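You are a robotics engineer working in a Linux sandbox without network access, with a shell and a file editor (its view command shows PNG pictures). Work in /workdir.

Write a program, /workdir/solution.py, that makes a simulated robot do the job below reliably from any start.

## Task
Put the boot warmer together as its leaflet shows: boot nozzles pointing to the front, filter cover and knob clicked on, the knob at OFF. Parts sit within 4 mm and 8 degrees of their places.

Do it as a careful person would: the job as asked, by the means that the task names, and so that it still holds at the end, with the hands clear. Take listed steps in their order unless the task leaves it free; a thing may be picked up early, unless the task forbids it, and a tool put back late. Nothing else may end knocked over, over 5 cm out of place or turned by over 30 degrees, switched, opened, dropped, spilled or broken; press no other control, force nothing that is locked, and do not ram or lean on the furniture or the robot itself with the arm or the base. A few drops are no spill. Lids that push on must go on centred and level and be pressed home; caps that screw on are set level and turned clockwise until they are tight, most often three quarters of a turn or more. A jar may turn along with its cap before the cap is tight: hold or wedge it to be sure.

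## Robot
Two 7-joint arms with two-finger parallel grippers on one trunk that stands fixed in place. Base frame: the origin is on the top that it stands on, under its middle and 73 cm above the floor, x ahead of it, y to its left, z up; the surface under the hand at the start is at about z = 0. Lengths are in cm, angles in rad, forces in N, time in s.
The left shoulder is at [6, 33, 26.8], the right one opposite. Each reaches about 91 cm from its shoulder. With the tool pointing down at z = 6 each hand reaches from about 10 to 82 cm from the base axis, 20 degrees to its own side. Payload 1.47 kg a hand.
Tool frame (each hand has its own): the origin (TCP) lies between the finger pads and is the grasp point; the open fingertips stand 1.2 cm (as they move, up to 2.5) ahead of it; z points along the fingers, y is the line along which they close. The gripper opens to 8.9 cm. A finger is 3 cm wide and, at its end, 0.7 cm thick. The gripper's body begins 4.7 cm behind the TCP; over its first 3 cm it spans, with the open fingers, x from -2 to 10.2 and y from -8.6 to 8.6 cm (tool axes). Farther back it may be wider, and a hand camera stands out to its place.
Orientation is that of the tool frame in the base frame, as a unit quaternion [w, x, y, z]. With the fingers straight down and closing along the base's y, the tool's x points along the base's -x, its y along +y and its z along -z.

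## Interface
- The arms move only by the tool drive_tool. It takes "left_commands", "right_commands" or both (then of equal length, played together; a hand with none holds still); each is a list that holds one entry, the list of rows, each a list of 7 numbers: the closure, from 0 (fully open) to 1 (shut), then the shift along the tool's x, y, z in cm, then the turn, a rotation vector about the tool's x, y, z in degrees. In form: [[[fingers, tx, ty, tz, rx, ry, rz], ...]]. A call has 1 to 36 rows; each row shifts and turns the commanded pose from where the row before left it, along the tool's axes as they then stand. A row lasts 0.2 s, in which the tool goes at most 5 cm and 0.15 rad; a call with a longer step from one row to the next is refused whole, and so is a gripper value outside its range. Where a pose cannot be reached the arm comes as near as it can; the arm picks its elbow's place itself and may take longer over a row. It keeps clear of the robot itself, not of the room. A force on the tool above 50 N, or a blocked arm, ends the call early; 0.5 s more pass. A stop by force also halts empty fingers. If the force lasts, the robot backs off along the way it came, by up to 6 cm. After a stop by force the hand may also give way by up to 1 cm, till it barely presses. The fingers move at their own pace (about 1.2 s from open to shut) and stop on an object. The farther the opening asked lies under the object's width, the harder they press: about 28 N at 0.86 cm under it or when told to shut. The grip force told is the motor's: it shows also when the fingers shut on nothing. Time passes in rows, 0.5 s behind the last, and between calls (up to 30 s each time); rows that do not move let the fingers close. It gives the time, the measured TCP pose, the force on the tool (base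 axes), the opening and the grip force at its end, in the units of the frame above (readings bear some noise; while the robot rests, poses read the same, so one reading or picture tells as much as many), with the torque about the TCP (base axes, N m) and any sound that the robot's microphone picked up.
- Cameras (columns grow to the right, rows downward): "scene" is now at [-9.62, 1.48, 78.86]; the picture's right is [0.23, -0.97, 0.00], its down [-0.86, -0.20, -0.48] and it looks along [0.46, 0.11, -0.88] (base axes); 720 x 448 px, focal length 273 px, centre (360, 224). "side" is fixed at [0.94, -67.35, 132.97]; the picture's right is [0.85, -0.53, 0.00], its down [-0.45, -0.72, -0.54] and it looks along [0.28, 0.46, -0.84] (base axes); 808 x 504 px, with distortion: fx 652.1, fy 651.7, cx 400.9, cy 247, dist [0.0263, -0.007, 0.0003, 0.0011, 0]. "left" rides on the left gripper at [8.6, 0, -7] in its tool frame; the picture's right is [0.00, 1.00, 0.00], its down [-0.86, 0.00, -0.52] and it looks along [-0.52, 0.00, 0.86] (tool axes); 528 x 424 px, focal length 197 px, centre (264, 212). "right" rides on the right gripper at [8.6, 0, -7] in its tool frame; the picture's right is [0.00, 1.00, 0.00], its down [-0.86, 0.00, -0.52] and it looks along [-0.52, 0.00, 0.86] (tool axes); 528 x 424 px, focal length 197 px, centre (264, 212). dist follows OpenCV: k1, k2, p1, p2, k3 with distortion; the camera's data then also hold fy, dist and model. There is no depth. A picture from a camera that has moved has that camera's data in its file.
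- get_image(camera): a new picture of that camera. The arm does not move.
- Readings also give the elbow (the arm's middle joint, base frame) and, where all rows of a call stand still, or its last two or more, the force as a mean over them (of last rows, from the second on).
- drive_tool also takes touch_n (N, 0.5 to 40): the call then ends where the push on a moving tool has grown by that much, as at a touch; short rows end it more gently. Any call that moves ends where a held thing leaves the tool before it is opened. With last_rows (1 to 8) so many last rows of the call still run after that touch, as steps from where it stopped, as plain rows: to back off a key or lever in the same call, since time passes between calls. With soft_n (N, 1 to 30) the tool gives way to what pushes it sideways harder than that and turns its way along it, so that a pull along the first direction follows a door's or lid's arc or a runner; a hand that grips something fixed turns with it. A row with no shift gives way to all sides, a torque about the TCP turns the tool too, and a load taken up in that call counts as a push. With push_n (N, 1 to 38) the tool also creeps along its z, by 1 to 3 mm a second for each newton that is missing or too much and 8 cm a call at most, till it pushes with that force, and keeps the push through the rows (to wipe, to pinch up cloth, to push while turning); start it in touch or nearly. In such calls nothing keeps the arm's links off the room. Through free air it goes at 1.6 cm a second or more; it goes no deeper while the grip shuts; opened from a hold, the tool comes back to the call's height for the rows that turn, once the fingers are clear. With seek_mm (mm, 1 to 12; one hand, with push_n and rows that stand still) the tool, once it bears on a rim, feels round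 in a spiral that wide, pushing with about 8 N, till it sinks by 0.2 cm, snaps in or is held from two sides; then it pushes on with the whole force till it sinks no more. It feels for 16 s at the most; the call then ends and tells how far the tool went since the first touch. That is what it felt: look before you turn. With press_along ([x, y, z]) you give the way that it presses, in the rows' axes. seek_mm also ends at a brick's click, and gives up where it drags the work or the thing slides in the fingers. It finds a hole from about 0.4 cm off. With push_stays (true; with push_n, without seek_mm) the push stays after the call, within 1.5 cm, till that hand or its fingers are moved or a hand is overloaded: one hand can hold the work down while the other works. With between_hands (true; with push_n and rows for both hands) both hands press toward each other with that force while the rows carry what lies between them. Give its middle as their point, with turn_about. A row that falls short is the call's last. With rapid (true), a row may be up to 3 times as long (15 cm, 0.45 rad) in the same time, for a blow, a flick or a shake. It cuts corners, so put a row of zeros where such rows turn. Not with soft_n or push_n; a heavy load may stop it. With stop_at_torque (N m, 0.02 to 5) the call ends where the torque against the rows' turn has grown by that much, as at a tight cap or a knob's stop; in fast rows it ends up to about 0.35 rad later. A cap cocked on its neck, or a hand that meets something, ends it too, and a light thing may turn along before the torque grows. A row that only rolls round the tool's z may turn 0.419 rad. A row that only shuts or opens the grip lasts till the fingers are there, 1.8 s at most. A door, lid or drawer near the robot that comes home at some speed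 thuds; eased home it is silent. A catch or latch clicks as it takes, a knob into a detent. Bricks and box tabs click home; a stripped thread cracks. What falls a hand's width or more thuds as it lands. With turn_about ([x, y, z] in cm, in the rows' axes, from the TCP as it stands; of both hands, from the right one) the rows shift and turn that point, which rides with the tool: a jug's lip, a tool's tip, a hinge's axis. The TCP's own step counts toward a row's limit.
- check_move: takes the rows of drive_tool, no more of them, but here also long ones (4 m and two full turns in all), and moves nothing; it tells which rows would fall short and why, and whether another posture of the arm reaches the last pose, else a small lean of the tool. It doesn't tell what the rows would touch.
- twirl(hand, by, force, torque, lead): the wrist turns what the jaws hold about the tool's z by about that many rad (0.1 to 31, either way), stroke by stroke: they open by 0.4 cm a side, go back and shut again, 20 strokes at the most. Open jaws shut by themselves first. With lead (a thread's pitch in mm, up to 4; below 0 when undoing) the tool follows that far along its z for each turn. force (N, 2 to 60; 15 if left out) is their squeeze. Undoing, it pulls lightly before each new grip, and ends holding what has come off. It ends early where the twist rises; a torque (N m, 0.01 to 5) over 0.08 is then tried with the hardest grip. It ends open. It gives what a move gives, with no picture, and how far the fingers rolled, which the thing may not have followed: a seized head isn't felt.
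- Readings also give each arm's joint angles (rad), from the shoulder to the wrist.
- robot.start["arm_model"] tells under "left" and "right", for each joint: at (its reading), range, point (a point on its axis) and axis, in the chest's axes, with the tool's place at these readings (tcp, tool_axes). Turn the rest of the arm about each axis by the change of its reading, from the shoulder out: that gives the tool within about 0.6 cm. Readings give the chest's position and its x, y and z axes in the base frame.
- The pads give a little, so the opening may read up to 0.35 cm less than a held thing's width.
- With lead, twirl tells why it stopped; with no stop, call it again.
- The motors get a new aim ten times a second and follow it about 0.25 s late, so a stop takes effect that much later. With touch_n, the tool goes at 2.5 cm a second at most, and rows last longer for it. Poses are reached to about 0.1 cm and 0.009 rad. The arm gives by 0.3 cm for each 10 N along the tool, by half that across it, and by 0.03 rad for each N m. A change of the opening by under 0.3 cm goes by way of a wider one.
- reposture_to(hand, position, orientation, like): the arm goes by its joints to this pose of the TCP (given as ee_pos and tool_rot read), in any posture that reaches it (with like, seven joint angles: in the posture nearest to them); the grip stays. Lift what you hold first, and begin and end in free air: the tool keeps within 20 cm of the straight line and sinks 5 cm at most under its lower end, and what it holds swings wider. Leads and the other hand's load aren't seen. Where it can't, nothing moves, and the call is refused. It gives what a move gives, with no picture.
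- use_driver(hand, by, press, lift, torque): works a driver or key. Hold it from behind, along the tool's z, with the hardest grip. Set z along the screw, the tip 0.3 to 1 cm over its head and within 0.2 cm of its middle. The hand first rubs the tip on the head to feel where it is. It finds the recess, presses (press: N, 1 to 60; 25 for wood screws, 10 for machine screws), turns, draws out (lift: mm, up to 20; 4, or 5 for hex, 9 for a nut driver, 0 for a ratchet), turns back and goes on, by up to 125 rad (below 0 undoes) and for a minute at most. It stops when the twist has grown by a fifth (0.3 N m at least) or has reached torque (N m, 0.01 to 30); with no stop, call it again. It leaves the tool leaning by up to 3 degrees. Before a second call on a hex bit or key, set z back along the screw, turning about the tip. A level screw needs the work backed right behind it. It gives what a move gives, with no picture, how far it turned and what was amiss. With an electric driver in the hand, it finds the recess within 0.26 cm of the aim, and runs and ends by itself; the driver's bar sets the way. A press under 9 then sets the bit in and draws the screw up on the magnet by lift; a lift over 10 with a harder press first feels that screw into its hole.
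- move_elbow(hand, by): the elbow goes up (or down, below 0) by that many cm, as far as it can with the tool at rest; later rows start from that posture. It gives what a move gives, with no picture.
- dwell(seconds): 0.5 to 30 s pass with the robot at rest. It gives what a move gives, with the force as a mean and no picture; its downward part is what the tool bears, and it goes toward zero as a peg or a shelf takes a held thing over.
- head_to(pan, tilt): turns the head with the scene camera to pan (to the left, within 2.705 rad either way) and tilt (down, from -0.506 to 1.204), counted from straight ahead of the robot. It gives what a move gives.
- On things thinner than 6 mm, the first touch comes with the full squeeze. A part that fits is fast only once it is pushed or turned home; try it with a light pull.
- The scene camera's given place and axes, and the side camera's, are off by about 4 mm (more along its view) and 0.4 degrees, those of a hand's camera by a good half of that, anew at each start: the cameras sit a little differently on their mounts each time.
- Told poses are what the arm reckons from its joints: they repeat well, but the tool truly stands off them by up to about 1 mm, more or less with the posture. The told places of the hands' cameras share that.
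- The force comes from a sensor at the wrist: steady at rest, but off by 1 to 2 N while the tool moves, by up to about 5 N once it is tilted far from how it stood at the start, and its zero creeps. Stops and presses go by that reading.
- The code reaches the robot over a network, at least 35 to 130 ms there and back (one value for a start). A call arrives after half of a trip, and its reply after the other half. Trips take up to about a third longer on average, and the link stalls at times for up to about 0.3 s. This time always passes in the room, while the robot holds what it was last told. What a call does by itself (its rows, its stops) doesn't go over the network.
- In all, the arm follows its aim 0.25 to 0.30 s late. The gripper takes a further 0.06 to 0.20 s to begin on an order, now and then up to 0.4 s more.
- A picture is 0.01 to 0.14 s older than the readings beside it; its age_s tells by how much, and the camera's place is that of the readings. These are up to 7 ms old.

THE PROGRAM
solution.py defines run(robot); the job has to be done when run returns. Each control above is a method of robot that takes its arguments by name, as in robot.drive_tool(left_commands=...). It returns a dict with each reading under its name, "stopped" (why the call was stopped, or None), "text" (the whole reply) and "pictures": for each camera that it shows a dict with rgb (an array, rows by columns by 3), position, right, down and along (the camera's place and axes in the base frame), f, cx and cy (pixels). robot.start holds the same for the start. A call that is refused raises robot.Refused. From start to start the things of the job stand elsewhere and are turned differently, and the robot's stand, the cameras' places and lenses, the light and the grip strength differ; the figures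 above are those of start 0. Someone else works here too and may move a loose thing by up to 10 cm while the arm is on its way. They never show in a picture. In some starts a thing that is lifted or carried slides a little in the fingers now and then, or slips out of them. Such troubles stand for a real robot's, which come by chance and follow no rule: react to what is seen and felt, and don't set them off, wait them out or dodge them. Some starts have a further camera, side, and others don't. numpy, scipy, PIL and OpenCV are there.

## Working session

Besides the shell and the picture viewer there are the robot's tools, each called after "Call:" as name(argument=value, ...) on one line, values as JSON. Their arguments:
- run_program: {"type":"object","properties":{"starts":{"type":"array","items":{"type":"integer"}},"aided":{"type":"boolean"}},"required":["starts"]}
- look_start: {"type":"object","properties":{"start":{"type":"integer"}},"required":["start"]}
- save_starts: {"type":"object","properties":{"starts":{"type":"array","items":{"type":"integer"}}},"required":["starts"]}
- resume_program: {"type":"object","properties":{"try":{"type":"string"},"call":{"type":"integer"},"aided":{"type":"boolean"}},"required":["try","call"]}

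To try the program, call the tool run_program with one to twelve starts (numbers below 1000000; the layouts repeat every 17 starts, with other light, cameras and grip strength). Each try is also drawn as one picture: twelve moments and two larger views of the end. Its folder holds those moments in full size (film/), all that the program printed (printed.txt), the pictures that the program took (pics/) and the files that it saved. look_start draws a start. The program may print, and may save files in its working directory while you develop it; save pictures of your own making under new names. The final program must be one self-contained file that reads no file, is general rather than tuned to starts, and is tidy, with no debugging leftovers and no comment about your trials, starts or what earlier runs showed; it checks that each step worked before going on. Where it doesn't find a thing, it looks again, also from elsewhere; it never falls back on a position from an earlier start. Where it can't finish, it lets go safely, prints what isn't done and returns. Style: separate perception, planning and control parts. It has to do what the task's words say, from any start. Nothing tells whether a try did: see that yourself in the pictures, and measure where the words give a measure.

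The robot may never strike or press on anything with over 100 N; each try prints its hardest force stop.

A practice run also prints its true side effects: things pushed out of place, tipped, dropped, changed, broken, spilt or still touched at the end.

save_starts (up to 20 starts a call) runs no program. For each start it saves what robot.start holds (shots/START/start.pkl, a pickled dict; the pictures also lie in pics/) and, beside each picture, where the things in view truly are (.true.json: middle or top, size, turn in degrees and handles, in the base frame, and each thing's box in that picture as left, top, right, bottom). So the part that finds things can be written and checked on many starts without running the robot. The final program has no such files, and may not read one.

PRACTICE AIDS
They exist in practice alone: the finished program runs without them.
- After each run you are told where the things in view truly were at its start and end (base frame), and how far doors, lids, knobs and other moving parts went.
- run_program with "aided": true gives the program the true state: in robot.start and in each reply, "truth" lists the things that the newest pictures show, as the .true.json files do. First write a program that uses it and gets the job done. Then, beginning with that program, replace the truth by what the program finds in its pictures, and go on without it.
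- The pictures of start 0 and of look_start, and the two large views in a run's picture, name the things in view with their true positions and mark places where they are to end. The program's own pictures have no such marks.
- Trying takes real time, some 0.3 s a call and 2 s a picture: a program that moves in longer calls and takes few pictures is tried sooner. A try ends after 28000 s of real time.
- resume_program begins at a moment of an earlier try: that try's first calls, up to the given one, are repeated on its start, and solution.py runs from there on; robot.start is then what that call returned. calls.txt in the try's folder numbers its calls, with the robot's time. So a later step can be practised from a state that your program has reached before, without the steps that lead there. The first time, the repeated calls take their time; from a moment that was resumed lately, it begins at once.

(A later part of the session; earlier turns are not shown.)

```bash
cd /workdir; cat src/s30_planning.py; cat dev/debug.py
```

```text
# ======================================================================================
# Planning: routes through the room, viewpoints, and how to take each part to its place
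# ======================================================================================

CRUISE = 14.5  # between places, the hand and its load stay above the tallest loose part
STAND_OFF = 11.0  # from this far back the hand looks at what it will take or has let go
HOVER = 3.0  # from this far up it aims what it holds
LIFT = 4.5  # this takes a part out of any socket
PLAY = 0.7  # room between an open finger and the part
DETOUR = 2.5  # the drawback of handling a part once more
PARKING = {"left": shift(14, 60, 40) @ turn(Z, 250) @ DOWN, "right": shift(14, -60, 40) @ turn(Z, 110) @ DOWN}


class Mover:
    """An arm in its surroundings, with the fingers at one opening and perhaps a load between them."""

    def __init__(self, arm, obstacles, gap, load=None):
        self.arm, self.obstacles = arm, obstacles
        self.hand = hand_boxes(gap) + (load or Boxes())
        self.outline = self.hand.corners().reshape(-1, 3)

    def link_room(self, q):
        """How far the links stay from the obstacles, the arm's own column aside."""
        balls = self.arm.balls(q)
        others = self.obstacles[np.linalg.norm(self.obstacles.poses[:, :2, 3] - self.arm.shoulder[:2], axis=1) > 1]
        return (others.distance(balls.reshape(-1, 3)).reshape(len(q), -1) - self.arm.ball_radii).min(1)

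    def room(self, q):
        return np.minimum(self.hand.clearance(self.arm.tools(q), self.obstacles + self.arm.housing), self.link_room(q) + 1.0)

    def _climb(self, q, room):
        """Postures from q straight upward while they keep that much room, and how low the hand hangs in each."""
        T = self.arm.tools(q)[0]
        lowest = apply(T, self.outline)[:, 2].min()
        rises = np.arange(0, max(CRUISE + 35 - lowest, 1), 1.25)
        above, reached = self.arm.follow(np.array([shift(z=rise) @ T for rise in rises]), q)
        count = max(np.cumprod(reached & (self.room(above) > room)).sum(), 1)
        return above[:count], lowest + rises[:count]

    def _bends(self, a, b):
        """Postures to pass through on the way from a to b: none, on the straight line, or nearer the robot."""
        yield []
        middle = (a + b) / 2
        A, B, halfway = self.arm.tools([a, b, middle])
        midpoint = np.r_[(A + B)[:2, 3] / 2, max(A[2, 3], B[2, 3])]
        hub = np.array([self.arm.shoulder[0] + 30, 0.8 * self.arm.shoulder[1], midpoint[2] + 4])
        for point in (midpoint, (midpoint + hub) / 2, hub):
            q, reached = self.arm.follow(pose(halfway[:3, :3], point)[None], middle)
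            if reached[0]:
                yield [q[0]]

    @staticmethod
    def _stretches(*keys):
        return [np.linspace(p, q, int(np.abs(q - p).max() / 0.04) + 2) for p, q in zip(keys, keys[1:])]

    def route(self, start, goal):
        """Stretches of postures that lead up, across and down from one posture to another, or None."""
        ends = np.minimum(self.room(np.array([start, goal])) - 0.15, 0.5)
        direct = self._stretches(start, goal)
        if np.abs(goal - start).max() < 0.25 and self.room(direct[0]).min() > ends.min():
            return direct
        (up, up_levels), (down, down_levels) = self._climb(start, ends[0]), self._climb(goal, ends[1])
        steps = sorted({(min(up_levels.searchsorted(CRUISE + rise), len(up) - 1),
                         min(down_levels.searchsorted(CRUISE + rise), len(down) - 1))
                        for rise in (0, 5, 10, 15, 20, 27, 35)})
        best, most = None, 0.9
        for i, j in steps:
            for bend in self._bends(up[i], down[j]):
                across = self._stretches(up[i], *bend, down[j])
                room = self.room(np.concatenate(across)).min()
                if room > most:
                    best, most = [s for s in (up[:i + 1], *across, down[j::-1]) if len(s) > 1], room + 0.2
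                if room > 2.5:
                    return best
        return best

    def route_by_way_of(self, start, haven, goal):
        """A route that calls at a safe posture if there is no direct one."""
        direct = self.route(start, goal)
        if direct is not None:
            return direct
        out, back = self.route(start, haven), self.route(haven, goal)
        return None if out is None or back is None else out + back


def viewpoint(target, distance, azimuth, elevation, lead=12.0):
    """The tool pose whose camera stands at this bearing from the target.

    The target then shows lead degrees off the tool's axis, toward the fingers.
    """
    bearing = turn(Z, azimuth) @ turn(Y, 90 - elevation)
    T = bearing @ turn(Y, -lead) @ turn(X, 180)
    T[:3, 3] = target + distance * bearing[:3, 2] - T[:3, :3] @ CAMERA_MOUNT[:3, 3]
    return T


def opening_for(width):
    return min(width + 2 * PLAY, OPEN_GAP)


def reaching_hand(width):
    """The room that the hand takes up while it comes in along its axis and shuts on that width."""
    opening = opening_for(width)
    palms = [palm_boxes(opening).at(shift(z=-back)) for back in np.linspace(0, STAND_OFF, 4)]
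    return sum(palms, finger_boxes(opening) + finger_boxes(width)[[0, 4]])


# Where on the pads a part's grip point may lie: to the side, and behind the tips.
PAD_SPOTS = [(0, 0.6), (0.6, 0.6), (-0.6, 0.6), (0, 0.15), (1.1, 0.4), (-1.1, 0.4)]


def pad_drawback(kind, grasps, width):
    """Grows as the pads bear on less of the part, and farther from the line along which it is pushed home."""
    cells = ground_grid((-1.35, 1.4), (0.15, 2.6), 0.3).reshape(-1, 3)
    pad = np.c_[cells[:, 0], cells[:, 2], fingertip(width) - cells[:, 1]]
    points = pad @ grasps[:, :3, :3].transpose(0, 2, 1) + grasps[:, None, :3, 3]
    bearing = kind.boxes.distance(points.reshape(-1, 3)).reshape(len(grasps), -1) < 0
    area = 0.09 * bearing.sum(1) + 1e-6
    centre = 0.09 * (points * bearing[..., None]).sum(1) / area[:, None]
    return np.where(area > 0.6, 3 / area + 0.4 * np.hypot(centre[:, 0], centre[:, 1]), np.inf)


@cache
def grasps_of(kind):
    """For each width: tool poses in the part's frame and their drawbacks, by approach and by spot on the pads."""
    groups = {}
    for axis, width, drawback, points in kind.grips:
        first = X if abs(axis @ Z) > 0.9 else -Z
        for (rank, point), side, angle in itertools.product(enumerate(points), (1, -1), range(0, 360, 15)):
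            z = apply(turn(axis, angle), first)
            T = pose(np.array([np.cross(side * axis, z), side * axis, z]).T, point)
            groups.setdefault(width, []).append([(T @ shift(-aside, 0, behind - fingertip(width)),
                                                  drawback + 0.05 * rank + 0.2 * abs(aside)) for aside, behind in PAD_SPOTS])
    grasps = {}
    for width, rows in groups.items():
        poses, costs = (np.array([[entry[k] for entry in row] for row in rows]) for k in (0, 1))
        flat = poses.reshape(-1, 4, 4)
        free = ((palm_boxes(width).clearance(flat, kind.boxes, 1) > 0.6)
                & (finger_boxes(width + 0.3).clearance(flat, kind.boxes, 1) > 0))
        grasps[width] = poses, costs + np.where(free, pad_drawback(kind, flat, width), np.inf).reshape(costs.shape)
    return grasps


def crowding(room, wanted, least):
    """The drawback of having so little room."""
    return np.where(room > least, 3 * np.maximum(1 - room / wanted, 0) ** 2, np.inf)


@dataclass
class Transfer:
    """A way to take a thing to a goal. The grasp is the tool's pose in the part's frame."""
    cost: float
    side: str
    thing: Thing
    grasp: np.ndarray
    width: float
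    goal: np.ndarray
    at_pick: np.ndarray
    at_goal: np.ndarray
    place: Place = None
    backs_out: bool = False
    drags: bool = False

    @property
    def pick(self):
        return self.thing.pose @ self.grasp

    @property
    def lifted(self):
        """Where the route sets off: straight above the pick, or back along the fingers if something overhangs it."""
        return shift(z=LIFT) @ self.pick @ shift(z=-STAND_OFF * self.backs_out)

    @property
    def clear_of_part(self):
        """How far back from the pick the fingertips are still short of the part."""
        skin = apply(inverse(self.grasp), self.thing.kind.skin)
        return min(fingertip(self.width) - skin[np.abs(skin[:, 0]) < 2.2, 2].min() + 2.0, STAND_OFF - 3)

    @property
    def load(self):
        return self.thing.kind.boxes.at(inverse(self.grasp))

    @property
    def hover(self):
        return shift(z=HOVER + (self.place.slide if self.place else 0)) @ self.goal @ self.grasp


class Planner:
    """Chooses grasps. It reckons with one arm at work and the other one parked."""

    def __init__(self, arms):
        self.arms = arms
        self.parked = {side: arm.solve(PARKING[side][None])[0][0] for side, arm in arms.items()}
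        self.shoulders = sum((arm.housing for arm in arms.values()), Boxes())

    def _mover(self, scene, side, without, gap, load=None):
        other = HANDS[side == "left"]
        idle = self.arms[other].boxes(self.parked[other]) + hand_boxes(OPEN_GAP).at(PARKING[other])
        return Mover(self.arms[side], scene.ground + scene.wall + scene.solids(without) + idle, gap, load)

    @staticmethod
    def _stance(scene, tools, width):
        """The drawback of the hand's slant: infinite if it points upward or the fingertips meet the ground."""
        slant = np.arccos(np.clip(-tools[..., 2, 2], -1, 1))
        corners = np.array([(x, y, fingertip(width), 1) for x in (-1.6, 1.6)
                            for y in np.array([-1, 1]) * (opening_for(width) / 2 + 0.75)])
        tips = np.einsum("...ij,cj->...ci", tools[..., :3, :], corners)
        above = (tips[..., 2] - scene.height(tips.reshape(-1, 3)).reshape(tips.shape[:-1])).min(-1)
        return np.where((slant < 1.65) & (above > 0.15), 1.2 * slant ** 2 + 0.6 * slant ** 4, np.inf)

    def cramp(self, scene, thing, tools, width):
        """The drawback of what stands around the hand at these poses."""
        hand = reaching_hand(width)
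        others = scene.fixtures() + scene.wall + self.shoulders + boxes_of(t for t in scene.loose if t is not thing)
        floor = scene.ground + (BASE_BOXES + BASE_FITTINGS).at(scene.base)
        return (crowding(hand.clearance(tools, others, 1.5), 1.5, 0.25)
                + crowding(hand.clearance(tools, boxes_of(scene.assembled()), 0.8), 0.8, 0.15)
                + crowding(hand.clearance(tools, floor, 0.3), 0.3, 0.03) / 3
                + crowding(palm_boxes(opening_for(width)).clearance(tools, floor, 1.5), 1.5, 0.4))

    def _postures(self, scene, side, thing, tools):
        q, strain = self.arms[side].solve(tools)
        return q, strain + crowding(self._mover(scene, side, thing, OPEN_GAP).link_room(q), 3.0, 0.0)

    def _options(self, scene, thing, goals, place):
        for width, (grasps, costs) in grasps_of(thing.kind).items():
            costs = costs + self._stance(scene, thing.pose @ grasps, width)
            usable = np.isfinite(costs)
            costs[usable] += self.cramp(scene, thing, thing.pose @ grasps[usable], width)
            grasps, costs = (values[np.isfinite(costs).any(1)] for values in (grasps, costs))
            if not len(grasps):
                continue
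            both = np.array([costs + self._stance(scene, goal @ grasps, width) for goal in goals])
            for side in self.arms:
                at_pick, effort = self._postures(scene, side, thing, thing.pose @ grasps[:, 0])
                totals = both.min(2) + effort
                ranks = totals.argsort(1).argsort(1)
                g, n = np.nonzero(np.isfinite(totals) & (ranks < max(400 // len(goals), 25)))
                if not len(n):
                    continue
                chosen = grasps[n, both[g, n].argmin(1)]
                at_goal, effort = self._postures(scene, side, thing, goals[g] @ chosen)
                totals = (totals[g, n] + effort + self.cramp(scene, thing, goals[g] @ chosen, width)
                          + 0.04 * ((at_goal - at_pick[n]) ** 2).sum(1))
                yield from (Transfer(totals[k], side, thing, chosen[k], width, goals[g[k]], at_pick[n[k]], at_goal[k], place)
                            for k in np.nonzero(np.isfinite(totals))[0])

    def _rehearse(self, scene, transfer):
        """Whether the arm can do every leg of a transfer."""
        arm, back = self.arms[transfer.side], shift(z=-STAND_OFF)
        stops = [transfer.pick @ back, shift(z=LIFT) @ transfer.pick, transfer.lifted,
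                 transfer.hover, transfer.goal @ transfer.grasp @ back]
        q, reached = arm.follow(np.array(stops), np.repeat([transfer.at_pick, transfer.at_goal], (3, 2), 0))
        empty = self._mover(scene, transfer.side, None, opening_for(transfer.width))
        laden = self._mover(scene, transfer.side, transfer.thing, transfer.width, transfer.load)
        if not reached.all() or empty.link_room(q).min() < 0:
            return False
        if not transfer.drags and (laden.room(np.r_[np.linspace(q[1], q[2], 5), q[3:4]]).min() < 0.2
                                   or laden.route(q[2], q[3]) is None):
            return False
        return all(empty.route(self.parked[transfer.side], q[k]) is not None for k in (0, 4))

    def _best(self, scene, options, rank=lambda option: option.cost):
        """The best of some transfers that works."""
        ways = (replace(option, backs_out=backs_out) for option in sorted(options, key=rank)[:30] for backs_out in (False, True))
        return next((way for way in ways if self._rehearse(scene, way)), None)

    def _fittings(self, scene, thing, place):
        if thing.kind is KNOB and thing.pose[2, 2] < 0.7:
            return []
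        return list(self._options(scene, thing, np.array([scene.base @ place.pose @ S for S in place.turns]), place))

    @staticmethod
    def free_spots(scene, thing, count=4):
        """Level spots with room around them, well apart."""
        points = apply(scene.board, ground_grid((-24, 26), (-70, 70), 2.0)).reshape(-1, 3)
        points[:, 2] = scene.height(points)
        reach = np.ptp(thing.kind.shape.vertices, axis=0).max() / 2 + 1
        rim = [points + reach * turn(Z, angle)[:3, 0] for angle in range(0, 360, 45)]
        level = np.all([(scene.height(p) == points[:, 2]) & (scene.table.distance(p * [1, 1, 0] - 4 * Z) < -0.9)
                        for p in rim], 0) & (points[:, 2] < 2)
        room = np.minimum(scene.solids(thing).distance(points + Z), -scene.table.grown((0, 0, 50)).distance(points) + 3)
        appeal = np.where(level & (room > reach + 1), np.minimum(room, 14) - 0.03 * np.abs(points - thing.middle).sum(1), -np.inf)
        spots = []
        while len(spots) < count and np.isfinite(appeal.max()):
            spots.append(points[appeal.argmax()])
            appeal[np.linalg.norm(points - spots[-1], axis=1) < 12] = -np.inf
< truncated lines 290-302 >
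...      moved = Thing(thing.kind, T)
        scene = replace(scene, loose=[moved if other is thing else other for other in scene.loose])
        direct = min((option.cost for option in self._fittings(scene, moved, place)), default=np.inf)
        return direct if direct < np.inf or T[2, 2] > 0.9 else 2 * DETOUR + 10 * np.arccos(T[2, 2])

    def _regrasp(self, scene, thing, place):
        """The best transfer that sets a thing down to be gripped anew, its cost including what follows."""
        now = max(thing.kind.rests, key=lambda rest: max((rest @ S)[2, :3] @ thing.pose[2, :3] for S in thing.kind.symmetries))
        candidates = []
        for rest in sorted(thing.kind.rests, key=lambda rest: (rest is not now and rest[2, 2] < 0.99, -rest[2, 2])):
            if rest is not now and rest[2, 2] < 0.99 and min((c.cost for c in candidates), default=np.inf) < 4 * DETOUR:
                break
            by_heading = {}
            for option in sorted(self._set_downs(scene, thing, rest), key=lambda option: option.cost):
                by_heading.setdefault(() if rest[2, 2] > 0.99 else tuple(option.goal[:2, 2].round(1)), []).append(option)
            for options in by_heading.values():
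                best = self._best(scene, options[:8])
                if best:
                    candidates.append(replace(best, cost=best.cost + DETOUR + self._effort_from(scene, thing, best.goal, place)))
        return min(candidates, key=lambda option: option.cost, default=None)

    def _clearing(self, scene, thing, place):
        """The best transfer that takes a neighbour out of a thing's way, its cost including what follows."""
        candidates = []
        for other in scene.loose:
            if other is not thing and np.linalg.norm(other.middle - thing.middle) < 14:
                cleared = replace(scene, loose=[t for t in scene.loose if t is not other])
                effort = self._effort_from(cleared, thing, thing.pose, place)
                best = self._best(scene, self._set_downs(scene, other, other.kind.rests[0])) if effort < 2 * DETOUR else None
                if best:
                    candidates.append(replace(best, cost=best.cost + DETOUR + effort))
        return min(candidates, key=lambda option: option.cost, default=None)

    def _slides(self, scene, thing):
        """Level, free shifts that bring a thing into more open surroundings, the best first."""
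        solids = scene.solids(thing) + scene.wall
        shifts = np.array([distance * turn(Z, angle)[:3, 0] for distance in (4, 8, 12, 16) for angle in range(0, 360, 20)])
        over = thing.middle + np.r_[[0 * X], shifts][:, None] + np.outer((0, 6, 12), Z)
        openness = np.minimum((solids + self.shoulders).distance(over.reshape(-1, 3)), 12).reshape(-1, 3).mean(1)
        gains = openness[1:] - openness[0] - 0.1 * np.linalg.norm(shifts, axis=1)
        least = thing.kind.boxes.clearance(thing.pose[None], solids, 0.9)[0] - 0.1
        skin = apply(thing.pose, thing.kind.skin[::5])
        for k in np.argsort(-gains)[:(gains > 0.5).sum()]:
            path = np.outer(np.linspace(0.1, 1, 10), shifts[k])
            swept = (skin + path[:, None]).reshape(-1, 3)
            if (thing.kind.boxes.clearance(np.array([shift(*p) @ thing.pose for p in path]), solids, 1).min() > least
                    and scene.height(swept).max() <= scene.height(skin).max()
                    and not np.ptp(scene.height(skin + shifts[k]))
                    and scene.table.distance(swept * [1, 1, 0] - 2.5 * Z).max() < -2):
                yield shifts[k]

    def _drag(self, scene, thing):
        """A transfer that slides a thing into the open, with the shut fingertips pressing on its top."""
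        eye = apply(thing.pose, thing.kind.mass_centre) + 20 * Z
        top = eye - Z * min(thing.boxes.depth(eye, -Z[None])[0], 20)
        leans = [turn(Z, azimuth) @ turn(Y, slant) @ DOWN @ turn(Z, roll) for azimuth in range(0, 360, 30)
                 for slant in (0, 15, 30, 45) for roll in range(0, 360, 90)]
        tools = np.array([shift(*top) @ T @ shift(*np.sign(T[2, :2].round(2)) * (1.5, 0.7), -fingertip(0)) for T in leans])
        costs = 2 * (1 + tools[:, 2, 2]) + self.cramp(scene, thing, tools, 0)
        tools, costs = tools[np.isfinite(costs)], costs[np.isfinite(costs)]
        for offset in itertools.islice(self._slides(scene, thing), 8 * bool(len(tools))):
            moved = shift(*offset)
            totals = costs + sum(self.cramp(scene, thing, shift(*offset * k / 4) @ tools, 0) for k in range(1, 5))
            options = []
            for side in self.arms:
                (at_pick, first), (at_goal, last) = (self._postures(scene, side, thing, T) for T in (tools, moved @ tools))
                sums = totals + first + last + np.where(np.abs(at_goal - at_pick).max(1) < 1, 0, np.inf)
                options += [Transfer(sums[k], side, thing, inverse(thing.pose) @ tools[k], 0, moved @ thing.pose,
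                                     at_pick[k], at_goal[k], drags=True) for k in np.nonzero(np.isfinite(sums))[0]]
            best = self._best(scene, options)
            if best:
                return best
        return None

    def put_aside(self, scene, transfer, joints):
        """The same transfer with a new goal: a free spot, on which the part rests as it did before."""
        kind, side = transfer.thing.kind, transfer.side
        spots = [shift(*spot) @ turn(Z, yaw) @ shift(*-transfer.thing.middle) @ transfer.thing.pose
                 for spot in self.free_spots(scene, transfer.thing, 8) for yaw in range(0, 360, 30)]
        goals = np.array([settled(kind, T, scene) for T in spots]).reshape(-1, 4, 4)
        q, effort = self._postures(scene, side, None, goals @ transfer.grasp)
        effort += self.cramp(scene, None, shift(z=0.5) @ goals @ transfer.grasp, transfer.width)
        laden = self._mover(scene, side, None, transfer.width, transfer.load)
        for k in np.argsort(effort)[:np.isfinite(effort).sum()]:
            aside = replace(transfer, goal=goals[k], at_goal=q[k], place=None)
            above, reached = self.arms[side].follow(aside.hover[None], q[k])
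            if reached[0] and laden.route(joints, above[0]) is not None:
                return aside
        return None

    def viewpoints(self, scene, point, sides, load=None, count=3):
        """A hand, and poses from which it sees a point from different sides. Earlier sides are favoured."""
        tools = np.array([viewpoint(point, distance, azimuth, elevation) for distance in (27, 34)
                          for elevation in (58, 72) for azimuth in range(0, 360, 30)])
        sights = point - (tools @ CAMERA_MOUNT)[:, :3, 3]
        around = point + np.array([Z, 2 * X, -2 * X, 2 * Y, -2 * Y]) + Z
        blockers = scene.solids()[scene.solids().distances(point[None])[:, 0] > 2.5]
        hidden = np.array([blockers.hide(point - sight, around).mean() for sight in sights])
        tours = []
        for rank, side in enumerate(sides):
            mover = self._mover(scene, side, None, OPEN_GAP, load)
            q, strain = self.arms[side].solve(tools)
            high = np.array([apply(T, mover.outline)[:, 2].min() for T in tools]) > CRUISE - 1
            costs = np.where(high & (mover.room(q) > 2.5), strain + 2 * hidden + np.linalg.norm(sights, axis=1) / 20, np.inf)
            chosen, total = [], 0.5 * rank
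            while len(chosen) < count and np.isfinite(costs.min()):
                chosen.append(costs.argmin())
                total += costs.min() - 10
                costs = costs + 4 * np.maximum(1 - np.linalg.norm(unit(sights) - unit(sights[chosen[-1]]), axis=1) / 0.7, 0)
            tours.append((total, side, [tools[k] for k in sorted(chosen, key=lambda k: q[k, 6])]))
        return min(tours, key=lambda tour: tour[0])[1:]

    def next_transfer(self, scene, place, busy):
        """What to do next to fill a place: fit a part, or first make that easier. The busy hand is favoured."""
        things = [thing for thing in scene.loose if thing.kind is place.kind]
        options = [option for thing in things for option in self._fittings(scene, thing, place)]
        plans = [self._best(scene, options, lambda option: option.cost - 0.2 * (option.side == busy))]
        for detour, thing in itertools.product((self._clearing, self._regrasp), things):
            if min((plan.cost for plan in plans if plan), default=np.inf) > 2 * DETOUR:
                plans.append(detour(scene, thing, place))
        if not any(plans):
            plans = [self._drag(scene, thing) for thing in things]
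        return min(filter(None, plans), key=lambda plan: plan.cost, default=None)


# ---- development logging (not part of the final file) ----
import pickle as _pk, time as _tm, traceback as _tb
np.set_printoptions(precision=2, suppress=True, linewidth=200)
_LOG = open('log.txt', 'w'); _S = dict(n=0, truth=[], job=None, calls=0)
def _log(*a):
    print(*a, file=_LOG, flush=True)
def _slant(T): return round(float(np.degrees(np.arccos(np.clip(-T[2, 2], -1, 1)))))
def _terr(kind, T):
    c = apply(T, kind.shape.middle); tr = [t for t in _S['truth'] if t['name'] == kind.name]
    if not tr: return ''
    t = min(tr, key=lambda t: np.linalg.norm(t['centre'] - c))
    return f"err {c - t['centre']} yaw {heading(T[:3, 0]):.0f}/{t['yaw'] + 90:.0f} tilt {np.degrees(np.arccos(np.clip(T[2, 2], -1, 1))):.1f}/{t['tilt']}"
class _Robot:
    def __init__(self, robot): self._r = robot; self.start = robot.start; self.Refused = robot.Refused
    def __getattr__(self, name):
        f = getattr(self._r, name)
        def call(**k):
            r = f(**k); _S['calls'] += 1
            if name == 'get_image': _S['truth'] = r.get('truth', [])
            else:
                side = 'left' if 'left_commands' in k or k.get('hand') == 'left' else 'right'
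                opts = ' '.join(f'{a}={b}' for a, b in k.items() if a in ('touch_n', 'push_n', 'seek_mm'))
                extra = ' '.join(str(b) for a, b in r.items() if 'went' in a or 'heard' in a)
                stop = r['stopped'] or ''
                stop = 'TOUCH' if 'changed by as much' in stop else 'SANK' if 'it sank' in stop else stop[:150]
                if name == 'reposture_to': _log(f"    repos {side[0]} err {_S['perr']:.1f} from {_S['pq']} to {np.array(r[side + '_joint angles'])}")
                if opts or stop or extra:
                    _log(f"    #{_S['calls']} t{r['time']:.0f} {side[0]} {opts} {np.array(r[side + '_ee_pos'])} F {np.array(r[side + '_wrist_force'])} gap {r[side + '_finger_gap']} {extra} {stop}")
                known = ('time', 'left', 'right', 'chest', 'head', 'stopped', 'truth', 'heard', 'the left tool went', 'the right tool went')
                odd = [l for l in r['text'].split('\n') if l.strip() and not l.startswith(known)]
                if odd: _log('      text:', odd[:4])
            return r
        return call
def _wrap(owner, name, after=None, before=None):
    f = getattr(owner, name) if owner else globals()[name]
    def g(*a, **k):
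        if before: before(*a, **k)
        t = _tm.time()
        r = f(*a, **k)
        if after: after(r, _tm.time() - t, *a, **k)
        return r
    if owner: setattr(owner, name, g)
    else: globals()[name] = g
def _state(scene):
    return scene and dict(base=scene.base, board=scene.board, leaflet=scene.leaflet, table=(scene.table.poses, scene.table.halves), clutter=(scene.clutter.poses, scene.clutter.halves),
                loose=[(t.kind.name, t.pose) for t in scene.loose], fitted=[(p.name, t) for p, t in scene.fitted.items()])
def _saveview(v, dt, job):
    v.n = _S['n']; _S['n'] += 1
    _pk.dump(dict(png=cv2.imencode('.png', v.rgb[:, :, ::-1])[1], told=v.told, focal=v.focal, centre=v.centre, tool=v.tool, robot=(v.robot.poses, v.robot.halves), side=job.busy, cam=(v.camera.correction, v.camera.table),
                  truth=_S['truth'], scene=_state(job.scene), joints=job.hand.joints, gap=job.hand.gap, held=job.held and (job.held.thing.kind.name, job.held.grasp)), open(f'v{v.n:03d}.pkl', 'wb'))
_wrap(Job, 'view', _saveview)
def _vs(views): return 'v' + ','.join(str(getattr(v, 'n', '?')) for v in views[:4])
def _plan(t, dt, P, scene, place, busy):
    _log(f"PLAN {place.name} #{_S['calls']} {dt:.0f}s:", t and f"{'' if t.place else 'DRAG ' if t.drags else 'DETOUR '}{t.side} {t.thing.kind.name} {t.thing.middle.round(1)} cost {t.cost:.1f} w {t.width} slant {_slant(t.pick)}/{_slant(t.goal @ t.grasp)} pt {apply(t.grasp, (0, 0, fingertip(t.width) - 0.6)).round(1)} goal {t.goal[:3, 3].round(1)} back {t.backs_out}")
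_wrap(Planner, 'next_transfer', _plan)
_wrap(None, 'polish', lambda r, dt, kind, T, views, *a: _log(f"  polish {kind.name} {_vs(views)} at {apply(r.pose, kind.shape.middle).round(1)} q {r.quality:.2f} n {r.points:.0f} moved {np.round(separation(r.pose, T, kind.shape.middle), 2)}", _terr(kind, r.pose) if len(views) < 5 else ''))
_wrap(None, 'fit_held', lambda r, dt, kind, T, v: _log(f"  held {kind.name} {_vs([v])} q {r.quality:.2f} n {r.points:.0f} in tool {v.tool[:3, :3].T @ twist_between(T, r.pose, kind.shape.middle)[:3]} {np.degrees(v.tool[:3, :3].T @ twist_between(T, r.pose)[3:]).round(1)}", _terr(kind, r.pose)))
_wrap(None, 'fit_standing', lambda r, dt, kind, T, views, b: _log(f"  standing {kind.name} {_vs(views)} q {r.quality:.2f} n {r.points:.0f} moved {twist_between(T, r.pose, kind.shape.middle)[:3]} {np.degrees(twist_between(T, r.pose)[3:]).round(1)}", _terr(kind, r.pose)))
_wrap(None, 'follow_base', lambda r, dt, views, scene, *a: _log(f"  base {_vs(views)} q {r.quality:.2f} n {r.points:.0f} at {r.pose[:3, 3]} {heading(r.pose[:3, 0]):.2f}", [t['centre'] for t in _S['truth'] if t['name'] == 'boot warmer base']))
_wrap(None, 'find_parts', lambda r, dt, views, scene, wanted, low, high, thorough=False: _log(f"  find_parts {_vs(views)} {dt:.0f}s thorough {thorough} wanted {len(wanted)} left {[k.name for k in r]}"))
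_wrap(None, 'missing_from', lambda r, dt, views, scene, things: r and _log(f"  missing {_vs(views)} {[(t.kind.name, t.middle.round(1)) for t in r]}"))
_wrap(Job, 'misfit', lambda r, dt, job, place, views: _log(f"  misfit {place.name} {r and round(r, 2)}"))
_wrap(Job, 'insert', lambda r, dt, job, t: _log(f"  inserted {r}"), lambda job, t: _log(f"  insert: home {(t.goal @ t.grasp)[:3, 3]}"))
_wrap(Hand, 'resists_pull', lambda r, dt, h: _log(f"  pull {r}"))
_wrap(Hand, 'grip', lambda r, dt, h: _log(f"  grip gap {h.gap} F {h.force}"))
_wrap(Job, 'recover', None, lambda job, s: _log(f"RECOVER #{_S['calls']} {s} {s.where}"))
_wrap(Job, 'inspect', None, lambda job, p: _log(f"INSPECT {p}"))
_wrap(Hand, '_posture_error', lambda r, dt, h, q: _S.update(perr=r, pq=h.joints))
_wrap(Job, 'look_over', None, lambda job: _log('LOOK OVER'))
_run = run
def run(robot):
    t = _tm.time()
    try: _run(_Robot(robot))
    except Exception: print(_tb.format_exc())
    print(f"[{_S['n']} views, {_tm.time() - t:.0f}s, cpu {_tm.process_time():.0f}s]")
```

```bash
cd /workdir; ls -l --time-style=full-iso runs/008_start*/printed.txt runs/009_start*/printed.txt runs/010_start*/printed.txt; for d in runs/008_start*; do tail -n 2 $d/printed.txt | head -c 200; echo; done; df -h /workdir | tail -1; du -sh runs
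```

```text
-rw-r--r-- 1 agent agent 221 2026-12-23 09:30:42.653825777 +0000 runs/008_start1/printed.txt
-rw-r--r-- 1 agent agent 221 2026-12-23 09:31:07.241253603 +0000 runs/008_start10/printed.txt
-rw-r--r-- 1 agent agent   0 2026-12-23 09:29:55.596721128 +0000 runs/008_start11/printed.txt
-rw-r--r-- 1 agent agent 216 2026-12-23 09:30:25.285255487 +0000 runs/008_start13/printed.txt
-rw-r--r-- 1 agent agent   0 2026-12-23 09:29:29.990640508 +0000 runs/008_start2/printed.txt
-rw-r--r-- 1 agent agent 216 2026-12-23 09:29:58.761800316 +0000 runs/008_start3/printed.txt
-rw-r--r-- 1 agent agent   0 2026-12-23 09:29:02.493889887 +0000 runs/008_start4/printed.txt
-rw-r--r-- 1 agent agent 221 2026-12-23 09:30:44.061254644 +0000 runs/008_start5/printed.txt
-rw-r--r-- 1 agent agent   0 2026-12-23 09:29:58.773256678 +0000 runs/008_start6/printed.txt
-rw-r--r-- 1 agent agent   0 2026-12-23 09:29:56.798322499 +0000 runs/008_start7/printed.txt
-rw-r--r-- 1 agent agent   0 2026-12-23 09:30:04.799847178 +0000 runs/008_start8/printed.txt
-rw-r--r-- 1 agent agent 325 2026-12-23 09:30:26.477255434 +0000 runs/008_start9/printed.txt
-rw-r--r-- 1 agent agent   0 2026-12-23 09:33:23.463276663 +0000 runs/009_start14/printed.txt
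-rw-r--r-- 1 agent agent 221 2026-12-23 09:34:49.313243630 +0000 runs/009_start15/printed.txt
-rw-r--r-- 1 agent agent   0 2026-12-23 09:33:23.989773136 +0000 runs/009_start16/printed.txt
-rw-r--r-- 1 agent agent  67 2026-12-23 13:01:09.036687670 +0000 runs/010_start13/printed.txt
-rw-r--r-- 1 agent agent 196 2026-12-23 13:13:43.084653807 +0000 runs/010_start5/printed.txt
right [34.6 -8.2 27.8] err [0.07 0.22] posture 3.2 dq [ 0.33 -0.02 -0.28 -0.   -0.1   0.02  0.09] n 1 dt 4.5
right [ 50.7 -58.   35.4] err [0.08 0.27] posture 3.6 dq [ 0.63  0.04 -0.73  0.    0.13 -0.
right [34.6 -8.2 27.8] err [0.04 0.18] posture 3.1 dq [ 0.32 -0.01 -0.28 -0.01 -0.09  0.02  0.09] n 1 dt 4.7
right [ 50.7 -58.   35.4] err [0.21 0.52] posture 4.0 dq [ 0.63  0.06 -0.74 -0.02  0.14  0.

left [34.6 12.2 27.8] err [0.05 0.31] posture 5.6 dq [ 0.44 -0.03 -0.37 -0.01 -0.16  0.05  0.15] n 1 dt 4.5
left [50.7 62.  35.4] err [0.09 0.56] posture 5.0 dq [ 0.58  0.07 -0.73 -0.01  0.19  0.02 -0

left [34.6 12.2 27.8] err [0.09 0.2 ] posture 5.6 dq [ 0.44 -0.03 -0.37 -0.01 -0.16  0.04  0.15] n 1 dt 4.7
left [50.7 62.  35.4] err [0.08 0.34] posture 5.0 dq [ 0.59  0.07 -0.74 -0.01  0.2   0.01 -0

right [34.6 -8.2 27.8] err [0.11 0.37] posture 3.2 dq [ 0.33 -0.02 -0.28 -0.   -0.1   0.02  0.08] n 1 dt 4.6
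right [ 50.7 -58.   35.4] err [0.08 0.35] posture 3.7 dq [ 0.63  0.05 -0.73 -0.    0.14  0.



left [34.6 12.2 27.8] err [0.07 0.19] posture 5.6 dq [ 0.44 -0.03 -0.37 -0.01 -0.16  0.04  0.15] n 1 dt 4.5
left [50.7 62.  35.4] err [0.2  0.65] posture 5.0 dq [ 0.58  0.07 -0.73 -0.01  0.2   0.01 -0
/dev/vda        252G  2.5G   79G   4% /
773M	runs
```

```bash
cd /workdir; cat src/s20_perception.py | head -380
```

```text
# ======================================================================================
# Perception: colours, outlines, and the search for things in the hand cameras' pictures
# ======================================================================================

# Colours against the table's: the ranges of tint, warmth and brightness (all logarithms), and how they fade out.
PALETTE = {
    "table": ((-0.03, 0.005, 0.012), (-0.025, 0.015, 0.02), (-1.5, 0.3, 0.2)),
    "wood": ((0.085, 0.17, 0.03), (0.22, 0.46, 0.045), (-1.6, 0.3, 0.2)),
    "dark": ((0.045, 0.07, 0.016), (-0.07, 0.06, 0.04), (-4.0, -0.65, 0.1)),
    "grey": ((0.045, 0.08, 0.016), (-0.07, 0.08, 0.04), (-4.0, 0.12, 0.12)),
    "white": ((0.04, 0.1, 0.025), (0.0, 0.1, 0.04), (0.1, 0.9, 0.1)),
    "teal": ((-1.6, -0.35, 0.09), (0.0, 0.25, 0.08), (-3.5, -0.3, 0.2)),
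    "orange": ((0.38, 0.7, 0.06), (0.35, 1.1, 0.12), (-2.5, 0.1, 0.2)),
}
PART_COLOURS = ("grey", "white", "teal", "orange")


def shades(rgb):
    """Tint, warmth and brightness."""
    red, green, blue = np.moveaxis(np.log(rgb + 4.0), -1, 0)
    return np.stack([red - green + 0.4 * (blue - green), green - blue, (red + green + blue) / 3], -1)


@dataclass
class Camera:
    """What has been learnt about a hand's camera: how it sits on its mount, and how the table looks to it."""
    correction: np.ndarray = field(default_factory=pose)
    table: np.ndarray = None


class View:
    """A picture from a hand's camera. The robot's boxes say what of the robot was in the way."""

    def __init__(self, picture, camera, tool, robot):
        axes = np.array([picture["right"], picture["down"], picture["along"]]).T
        self.told = pose(Rotation.from_matrix(axes).as_matrix(), picture["position"])
        self.camera, self.tool, self.robot = camera, tool, robot
        self.rgb, self.focal = picture["rgb"], picture["f"]
        self.centre = np.array([picture["cx"], picture["cy"]]) - 0.5
        self.size = np.array(self.rgb.shape[1::-1])

    @property
    def pose(self):
        return self.told @ self.camera.correction

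    @property
    def eye(self):
        return self.pose[:3, 3]

    def project(self, points):
        """Pixels and depths."""
        local = apply(inverse(self.pose), points)
        return local[..., :2] / np.maximum(local[..., 2:], 0.1) * self.focal + self.centre, local[..., 2]

    def frames(self, pixels, depth):
        return (depth > 1) & ((pixels > 3) & (pixels < self.size - 4)).all(-1)

    def sees(self, points, blockers=Boxes()):
        seen = self.frames(*self.project(points))
        seen[seen] = ~(self.robot + blockers).hide(self.eye, points[seen])
        return seen

    def read(self, image, points):
        """An image's values where the points show."""
        column, row = np.moveaxis(np.clip(self.project(points)[0].round(), 0, self.size - 1).astype(int), -1, 0)
        return image[row, column]

    def smooth(self, sigma):
        return cv2.GaussianBlur(self.rgb.astype(np.float32), (0, 0), sigma)

    @cached_property
    def sharp(self):
        return self.smooth(0.6)

    @cached_property
    def likenesses(self):
        """How well each pixel matches each colour, from 0 to 255."""
        image = self.smooth(0.9)
        channels = cv2.split(shades(image) - self.camera.table.astype(np.float32))
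        grain, images = (1.0 / (image[..., 1] + 4)) ** 2, {}
        for name, ranges in PALETTE.items():
            off = sum((values - np.clip(values, low, high)) ** 2 / (fade ** 2 + grain)
                      for values, (low, high, fade) in zip(channels, ranges))
            images[name] = (255 * np.exp(-off / 2)).astype(np.uint8)
        return images

    @cached_property
    def shares(self):
        """How likely each pixel is to show each colour rather than another, from 0 to 255."""
        names = ("table", "wood", *PART_COLOURS)
        total = sum(self.likeness(name) for name in names) + 0.02
        return {name: (self.likenesses[name] / total).astype(np.uint8) for name in names}

    def likeness(self, colour):
        return self.likenesses[colour] * np.float32(1 / 255)

    def share(self, *colours):
        return sum(self.shares[name] * np.float32(1 / 255) for name in colours)


def ground_grid(x_range, y_range, step, z=0.0):
    x, y = np.meshgrid(np.arange(*x_range, step), np.arange(*y_range, step), indexing="ij")
    return np.stack([x, y, np.full(x.shape, float(z))], -1)


def learn_table_colour(camera, views):
    """Takes the table's colour from the ground right before the robot."""
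    points = ground_grid((9, 21), (-40, 40), 0.7).reshape(-1, 3)
    samples = np.concatenate([shades(view.read(view.smooth(1.5), points[view.sees(points, COLUMNS + MAST)]))
                              for view in views if view.camera is camera])
    middle = np.median(samples, 0)
    for width in (0.06, 0.03, 0.02):
        plain = samples[np.linalg.norm(samples[:, :2] - middle[:2], axis=1) < width]
        middle = np.median(plain, 0)
    camera.table = np.r_[middle[:2], np.percentile(plain[:, 2], 60)]


def mosaic(views, points, image_of, blockers=Boxes()):
    """The mean of some image over the views that see each point, and how many do."""
    flat = points.reshape(-1, 3)
    total, count = np.zeros(len(flat)), np.zeros(len(flat))
    for view in views:
        seen = view.sees(flat, blockers)
        total[seen] += view.read(image_of(view), flat[seen])
        count += seen
    return (total / np.maximum(count, 1)).reshape(points.shape[:-1]), count.reshape(points.shape[:-1])


# ---- Outlines ----------------------------------------------------------------------

RIM, CREASE, MARK = range(3)
SURE = 0.33  # a fit of this quality is taken for the thing itself


def outline(shape, T, view, blockers):
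    """The visible points on a shape's lines, with their pixels, outward normals and type of line."""
    eye = apply(inverse(T), view.eye)
    facing = np.einsum("ekj,ej->ek", shape.edge_normals, eye - shape.edges[:, 0]) > 0
    rim = facing[:, 0] != facing[:, 1]
    drawn = rim | (shape.is_crease & facing[:, 0])
    marked = np.einsum("ij,ij->i", shape.mark_normals, unit(eye - shape.marks[:, 0])) > 0.25
    lines = np.concatenate([np.where(facing[:, 0, None, None], shape.edges, shape.edges[:, ::-1])[drawn],
                            shape.marks[marked]])
    types = np.r_[np.where(rim[drawn], RIM, CREASE), np.full(marked.sum(), MARK)]
    ends, depth = view.project(apply(T, lines))
    run = ends[:, 1] - ends[:, 0]
    length = np.linalg.norm(run, axis=1)
    counts = np.where((length > 1.5) & (depth.max(1) > 1), np.clip(length / 3, 1, 80), 0).astype(int)
    line = np.repeat(np.arange(len(lines)), counts)
    along = (np.arange(len(line)) - np.repeat(np.cumsum(counts) - counts, counts) + 0.5) / counts[line]
    points = lines[line, 0] + along[:, None] * (lines[line, 1] - lines[line, 0])
    keep = view.sees(apply(T, points), blockers) & ~shape.hides(eye, points)
    line, points = line[keep], apply(T, points[keep])
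    pixels = view.project(points)[0]
    tangents = unit(view.project(points + 0.1 * unit(lines[line, 1] - lines[line, 0]) @ T[:3, :3].T)[0] - pixels)
    return points, pixels, tangents @ np.array([[0, 1], [-1, 0]]), types[line]


def sample(image, pixels):
    return cv2.remap(image, pixels.astype(np.float32), None, cv2.INTER_LINEAR, borderMode=cv2.BORDER_REPLICATE)


class Tracer:
    """Looks for a shape's lines in one view."""

    def __init__(self, shape, view, blockers, colour=None):
        self.shape, self.view, self.blockers, self.colour = shape, view, blockers, colour

    def measure(self, T, reach):
        """For each point on the lines: the pixels to the nearest edge, its trust, and how a twist changes that."""
        points, pixels, normals, types = outline(self.shape, T, self.view, self.blockers)
        if not len(points):
            return np.zeros(0), np.zeros(0), np.zeros((0, 6))
        steps = np.arange(-reach - 1, reach + 1.01, 0.5)
        across = pixels[:, None] + steps[:, None] * normals[:, None]
        tangents = normals[:, None, ::-1] * [1, -1]
        before, on, after = (sample(self.view.sharp, across + k * tangents) for k in (-1.2, 0, 1.2))
        profile = (before + on + after) / 3
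        slope = profile[:, 2:] - profile[:, :-2]
        strength = np.where((types == MARK)[:, None], np.maximum(slope.sum(2), 0) / 1.7, np.linalg.norm(slope, axis=2))
        skew = np.linalg.norm(after - before, axis=2)[:, 1:-1] / 2.4
        trust = strength ** 2 / (strength ** 2 + 4 * skew ** 2 + (2 + 0.03 * profile[:, 1:-1].mean(2)) ** 2)
        appeal = np.sqrt(strength) * trust * np.exp(-0.5 * (steps[1:-1] / reach) ** 2)
        if self.colour:
            mask = self.view.shares[self.colour]
            inside, outside = (sample(mask, across[:, 1:-1] + k * normals[:, None]) / 255 for k in (-1.5, 1.5))
            appeal *= np.where((types == RIM)[:, None], 0.35 + np.maximum(inside - outside, -0.25), 1)
        peak = (strength[:, 1:-1] >= strength[:, :-2]) & (strength[:, 1:-1] > strength[:, 2:])
        row, best = np.arange(len(points)), np.where(peak, appeal[:, 1:-1], -1).argmax(1) + 1
        low, top, high = (strength[row, best + k] for k in (-1, 0, 1))
        offsets = steps[best + 1] + np.clip(0.25 * (low - high) / np.minimum(low - 2 * top + high, -1e-6), -0.5, 0.5)
        depth = self.view.project(points)[1]
        lean = -((pixels - self.view.centre) * normals).sum(1)
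        pull = np.c_[normals * self.view.focal, lean] / depth[:, None] @ self.view.pose[:3, :3].T
        levers = points - apply(T, self.shape.middle)
        return offsets, trust[row, best] * peak.any(1), np.c_[pull, np.cross(levers, pull)]

    def _zoom(self, T):
        """Near the camera, the same error of the model spans more pixels."""
        return np.clip(24 / np.linalg.norm(apply(T, self.shape.middle) - self.view.eye), 1, 2)

    def equations(self, T, reach):
        reach *= self._zoom(T)
        offsets, trust, J = self.measure(T, reach)
        weights = trust / (1 + (offsets / (0.35 * reach)) ** 2) ** 2
        return (J.T * weights) @ J, J.T @ (weights * offsets)

    def support(self, T):
        """How many of the line's points lie on an edge, and how many there are."""
        zoom = self._zoom(T)
        offsets, trust, _ = self.measure(T, 1.5 * zoom)
        return (trust * np.exp(-0.5 * (offsets / (0.6 * zoom)) ** 2)).sum(), len(offsets)

    def strays(self, T):
        """How many points of the outline have something else than the shape's colour just inside."""
        _, pixels, normals, types = outline(self.shape, T, self.view, self.blockers)
        inside = (pixels - 2.5 * normals)[types == RIM]
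        colours = ("grey", "white") if self.colour in ("grey", "white") else (self.colour,)
        return (1 - sample(self.view.share(*colours), inside[:, None])).sum() if len(inside) else 0


def stiffness(shifts, degrees, axes=np.eye(3)):
    """How firmly a pose is believed, given its spreads along and about three axes."""
    frame = np.kron(np.eye(2), axes)
    return frame @ np.diag(np.r_[np.broadcast_to(shifts, 3), np.radians(np.broadcast_to(degrees, 3))] ** -2.0) @ frame.T


@dataclass
class Fit:
    pose: np.ndarray
    hits: float
    points: int
    doubt: float = 0.0

    @property
    def quality(self):
        return self.hits / (self.points + 10)

    @property
    def merit(self):
        return self.hits - 0.3 * self.points - self.doubt


def fit(tracers, guess, belief, reaches=(5, 4, 3, 2, 1.5, 1.5), believed=None):
    """The pose near a guess at which a shape's lines lie on the pictures' edges."""
    T, middle = guess, tracers[0].shape.middle
    believed = guess if believed is None else believed
    for reach in reaches:
        A, b = (sum(terms) for terms in zip(*(tracer.equations(T, reach) for tracer in tracers)))
        twist = np.linalg.solve(A + belief, b + belief @ twist_between(T, believed, middle))
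        T = nudge(T, twist, apply(T, middle))
    return Fit(T, *np.sum([tracer.support(T) for tracer in tracers], 0))


def calibrate(views, base, blockers=Boxes()):
    """Sets how the cameras sit on their mounts so that all views agree on the base. Gives the base's fit."""
    cameras = list({id(view.camera): view.camera for view in views}.values())
    tracers = [Tracer(BASE, view, blockers) for view in views]
    level = shift(*base[:2, 3], BOARD_TOP) @ turn(Z, heading(base[:3, 0]))
    size = 6 + 6 * len(cameras)
    for reach in (6, 4, 3, 2, 1.5, 1.5):
        A, b, pivot = np.zeros((size, size)), np.zeros(size), apply(base, BASE.middle)
        A[:6, :6] = stiffness((5, 5, 0.03), (0.05, 0.05, 10))
        b[:6] = A[:6, :6] @ twist_between(base, level, BASE.middle)
        for k, camera in enumerate(cameras, 1):
            own = slice(6 * k, 6 * k + 6)
            A[own, own] = stiffness(0.1, 0.12)
            b[own] = A[own, own] @ twist_between(camera.correction, pose())
            for tracer in (t for t in tracers if t.view.camera is camera):
                R = tracer.view.pose[:3, :3]
                M = np.zeros((6, size))
                M[:, :6], M[:, own] = np.eye(6), -np.kron(np.eye(2), R)
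                M[:3, 6 * k + 3:6 * k + 6] = -np.cross(R.T, pivot - tracer.view.eye).T
                A_view, b_view = tracer.equations(base, reach)
                A, b = A + M.T @ A_view @ M, b + M.T @ b_view
        twists = np.linalg.solve(A, b).reshape(-1, 6)
        base = nudge(base, twists[0], pivot)
        for camera, twist in zip(cameras, twists[1:]):
            camera.correction = camera.correction @ nudge(pose(), twist, np.zeros(3))
    return Fit(base, *np.sum([tracer.support(base) for tracer in tracers], 0))


# ---- The base, the board and the room ------------------------------------------------

def match_rectangle(evidence, grid, half_x, half_y):
    """Where an upright rectangle is best filled by the evidence, with little of it around."""
    step = grid[1, 0, 0] - grid[0, 0, 0]
    reach = np.hypot(half_x, half_y) + 4
    around = ground_grid((-reach // step * step, reach + step), (-reach // step * step, reach + step), step)
    best = (-np.inf, None)
    for yaw in range(-90, 90, 3):
        beyond = (np.abs(apply(turn(Z, -yaw), around)[..., :2]) - (half_x, half_y)).max(2)
        kernel = np.where(beyond < 0, 1.0, np.where(beyond < 3, -1.0, 0.0))
        anchor = np.unravel_index(np.linalg.norm(around, axis=2).argmin(), beyond.shape)[::-1]
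        score = cv2.filter2D(evidence, -1, kernel, anchor=tuple(map(int, anchor)), borderType=cv2.BORDER_CONSTANT)
        if score.max() > best[0]:
            best = score.max(), shift(*grid.reshape(-1, 3)[score.argmax(), :2]) @ turn(Z, yaw)
    return best[1]


def find_base(views, blockers=COLUMNS + MAST):
    grid = ground_grid((8, 75), (-65, 65), 0.8, BOARD_TOP + BASE_TOP)
    dark, count = mosaic(views, grid, lambda view: view.share("grey"), blockers)
    spot = shift(z=BOARD_TOP) @ match_rectangle((2 * dark - 1) * (count > 0), grid, 10, 15)
    return fit_base(views, [spot @ S for S in spins(2)], blockers)


def fit_base(views, guesses, blockers):
    """The base's best fit from starting points in and around the guesses."""
    tracers = [Tracer(BASE, view, blockers, "grey") for view in views if view.sees(apply(guesses[0], BASE.vertices)).any()]
    belief = stiffness((3, 3, 0.1), (0.2, 0.2, 10))
    return max((fit(tracers, guess @ shift(x, y), belief) for guess in guesses
                for x, y in itertools.product((-0.8, 0, 0.8), repeat=2)), key=lambda found: found.merit)


def find_board(views, base):
    blockers = COLUMNS + MAST + BASE_BOXES.at(base)
    grid = ground_grid((8, 75), (-85, 85), 0.8, BOARD_TOP)
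    wood, _ = mosaic(views, grid, lambda view: view.share("wood") - view.share("table"), blockers)
    spot = match_rectangle(wood, grid, 16.5, 44)
    spot = max((spot @ S for S in spins(2)), key=lambda T: T[:3, 0] @ base[:3, 0])
    tracers = [Tracer(BOARD, view, blockers, "wood") for view in views]
    return fit(tracers, spot, stiffness((3, 3, 0.02), (0.02, 0.02, 5)), (8, 6, 4, 3, 2, 1.5))


def find_leaflet(views, board):
    """The leaflet's stand, somewhere behind the board."""
    panel = apply(LEAFLET_PANEL, ground_grid((-21, 21.1), (1, 30), 1.5)[..., [2, 0, 1]].reshape(-1, 3))
    spots = [board @ shift(x, y) for x in np.arange(14, 30, 0.8) for y in np.arange(-24, 24.1, 0.8)]
    points = np.array([apply(spot, panel) for spot in spots])
    score = np.zeros(len(spots))
    for view in views:
        paper = view.share("white") - 3 * view.share("table", "wood")
        score += (view.read(paper, points) * view.frames(*view.project(points))).sum(1)
    tracers = [Tracer(LEAFLET, view, BOARD_BOXES.at(board), "white") for view in views]
    belief = stiffness((2, 2, 0.05), (0.1, 0.1, 8))
    found = max((fit(tracers, spots[score.argmax()] @ shift(x) @ LEAFLET_PANEL, belief, (8, 6, 4, 3, 2, 1.5))
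                 for x in (-1.5, 0, 1.5)), key=lambda f: f.merit)
    return found.pose @ inverse(LEAFLET_PANEL), found.quality


def find_table(views, board):
    """The table top as far as it is seen, as a box."""
    grid = ground_grid((-50, 60), (-100, 100), 1.0)
    share, _ = mosaic(views, apply(board, grid), lambda view: view.share("table"), COLUMNS + MAST)
    x, y, _ = grid[ndimage.binary_opening(share > 0.6, np.ones((3, 3)))].T
    return Boxes.spanning((x.min() - 0.5, x.max() + 0.5, y.min() - 0.5, y.max() + 0.5, -5, 0)).at(board)


@dataclass(eq=False)
class Thing:
    kind: Kind
    pose: np.ndarray
    inspected: bool = False

    @property
    def boxes(self):
        return self.kind.boxes.at(self.pose)

    @property
    def middle(self):
        return apply(self.pose, self.kind.shape.middle)


def boxes_of(things):
    return sum((thing.boxes for thing in things), Boxes())


@dataclass
class Scene:
    """Where things are. The poses of fitted parts are kept in the base's frame, under their places."""
    base: np.ndarray
    board: np.ndarray
    leaflet: np.ndarray
    table: Boxes
    clutter: Boxes = field(default_factory=Boxes)
    loose: list = field(default_factory=list)
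    fitted: dict = field(default_factory=dict)
```

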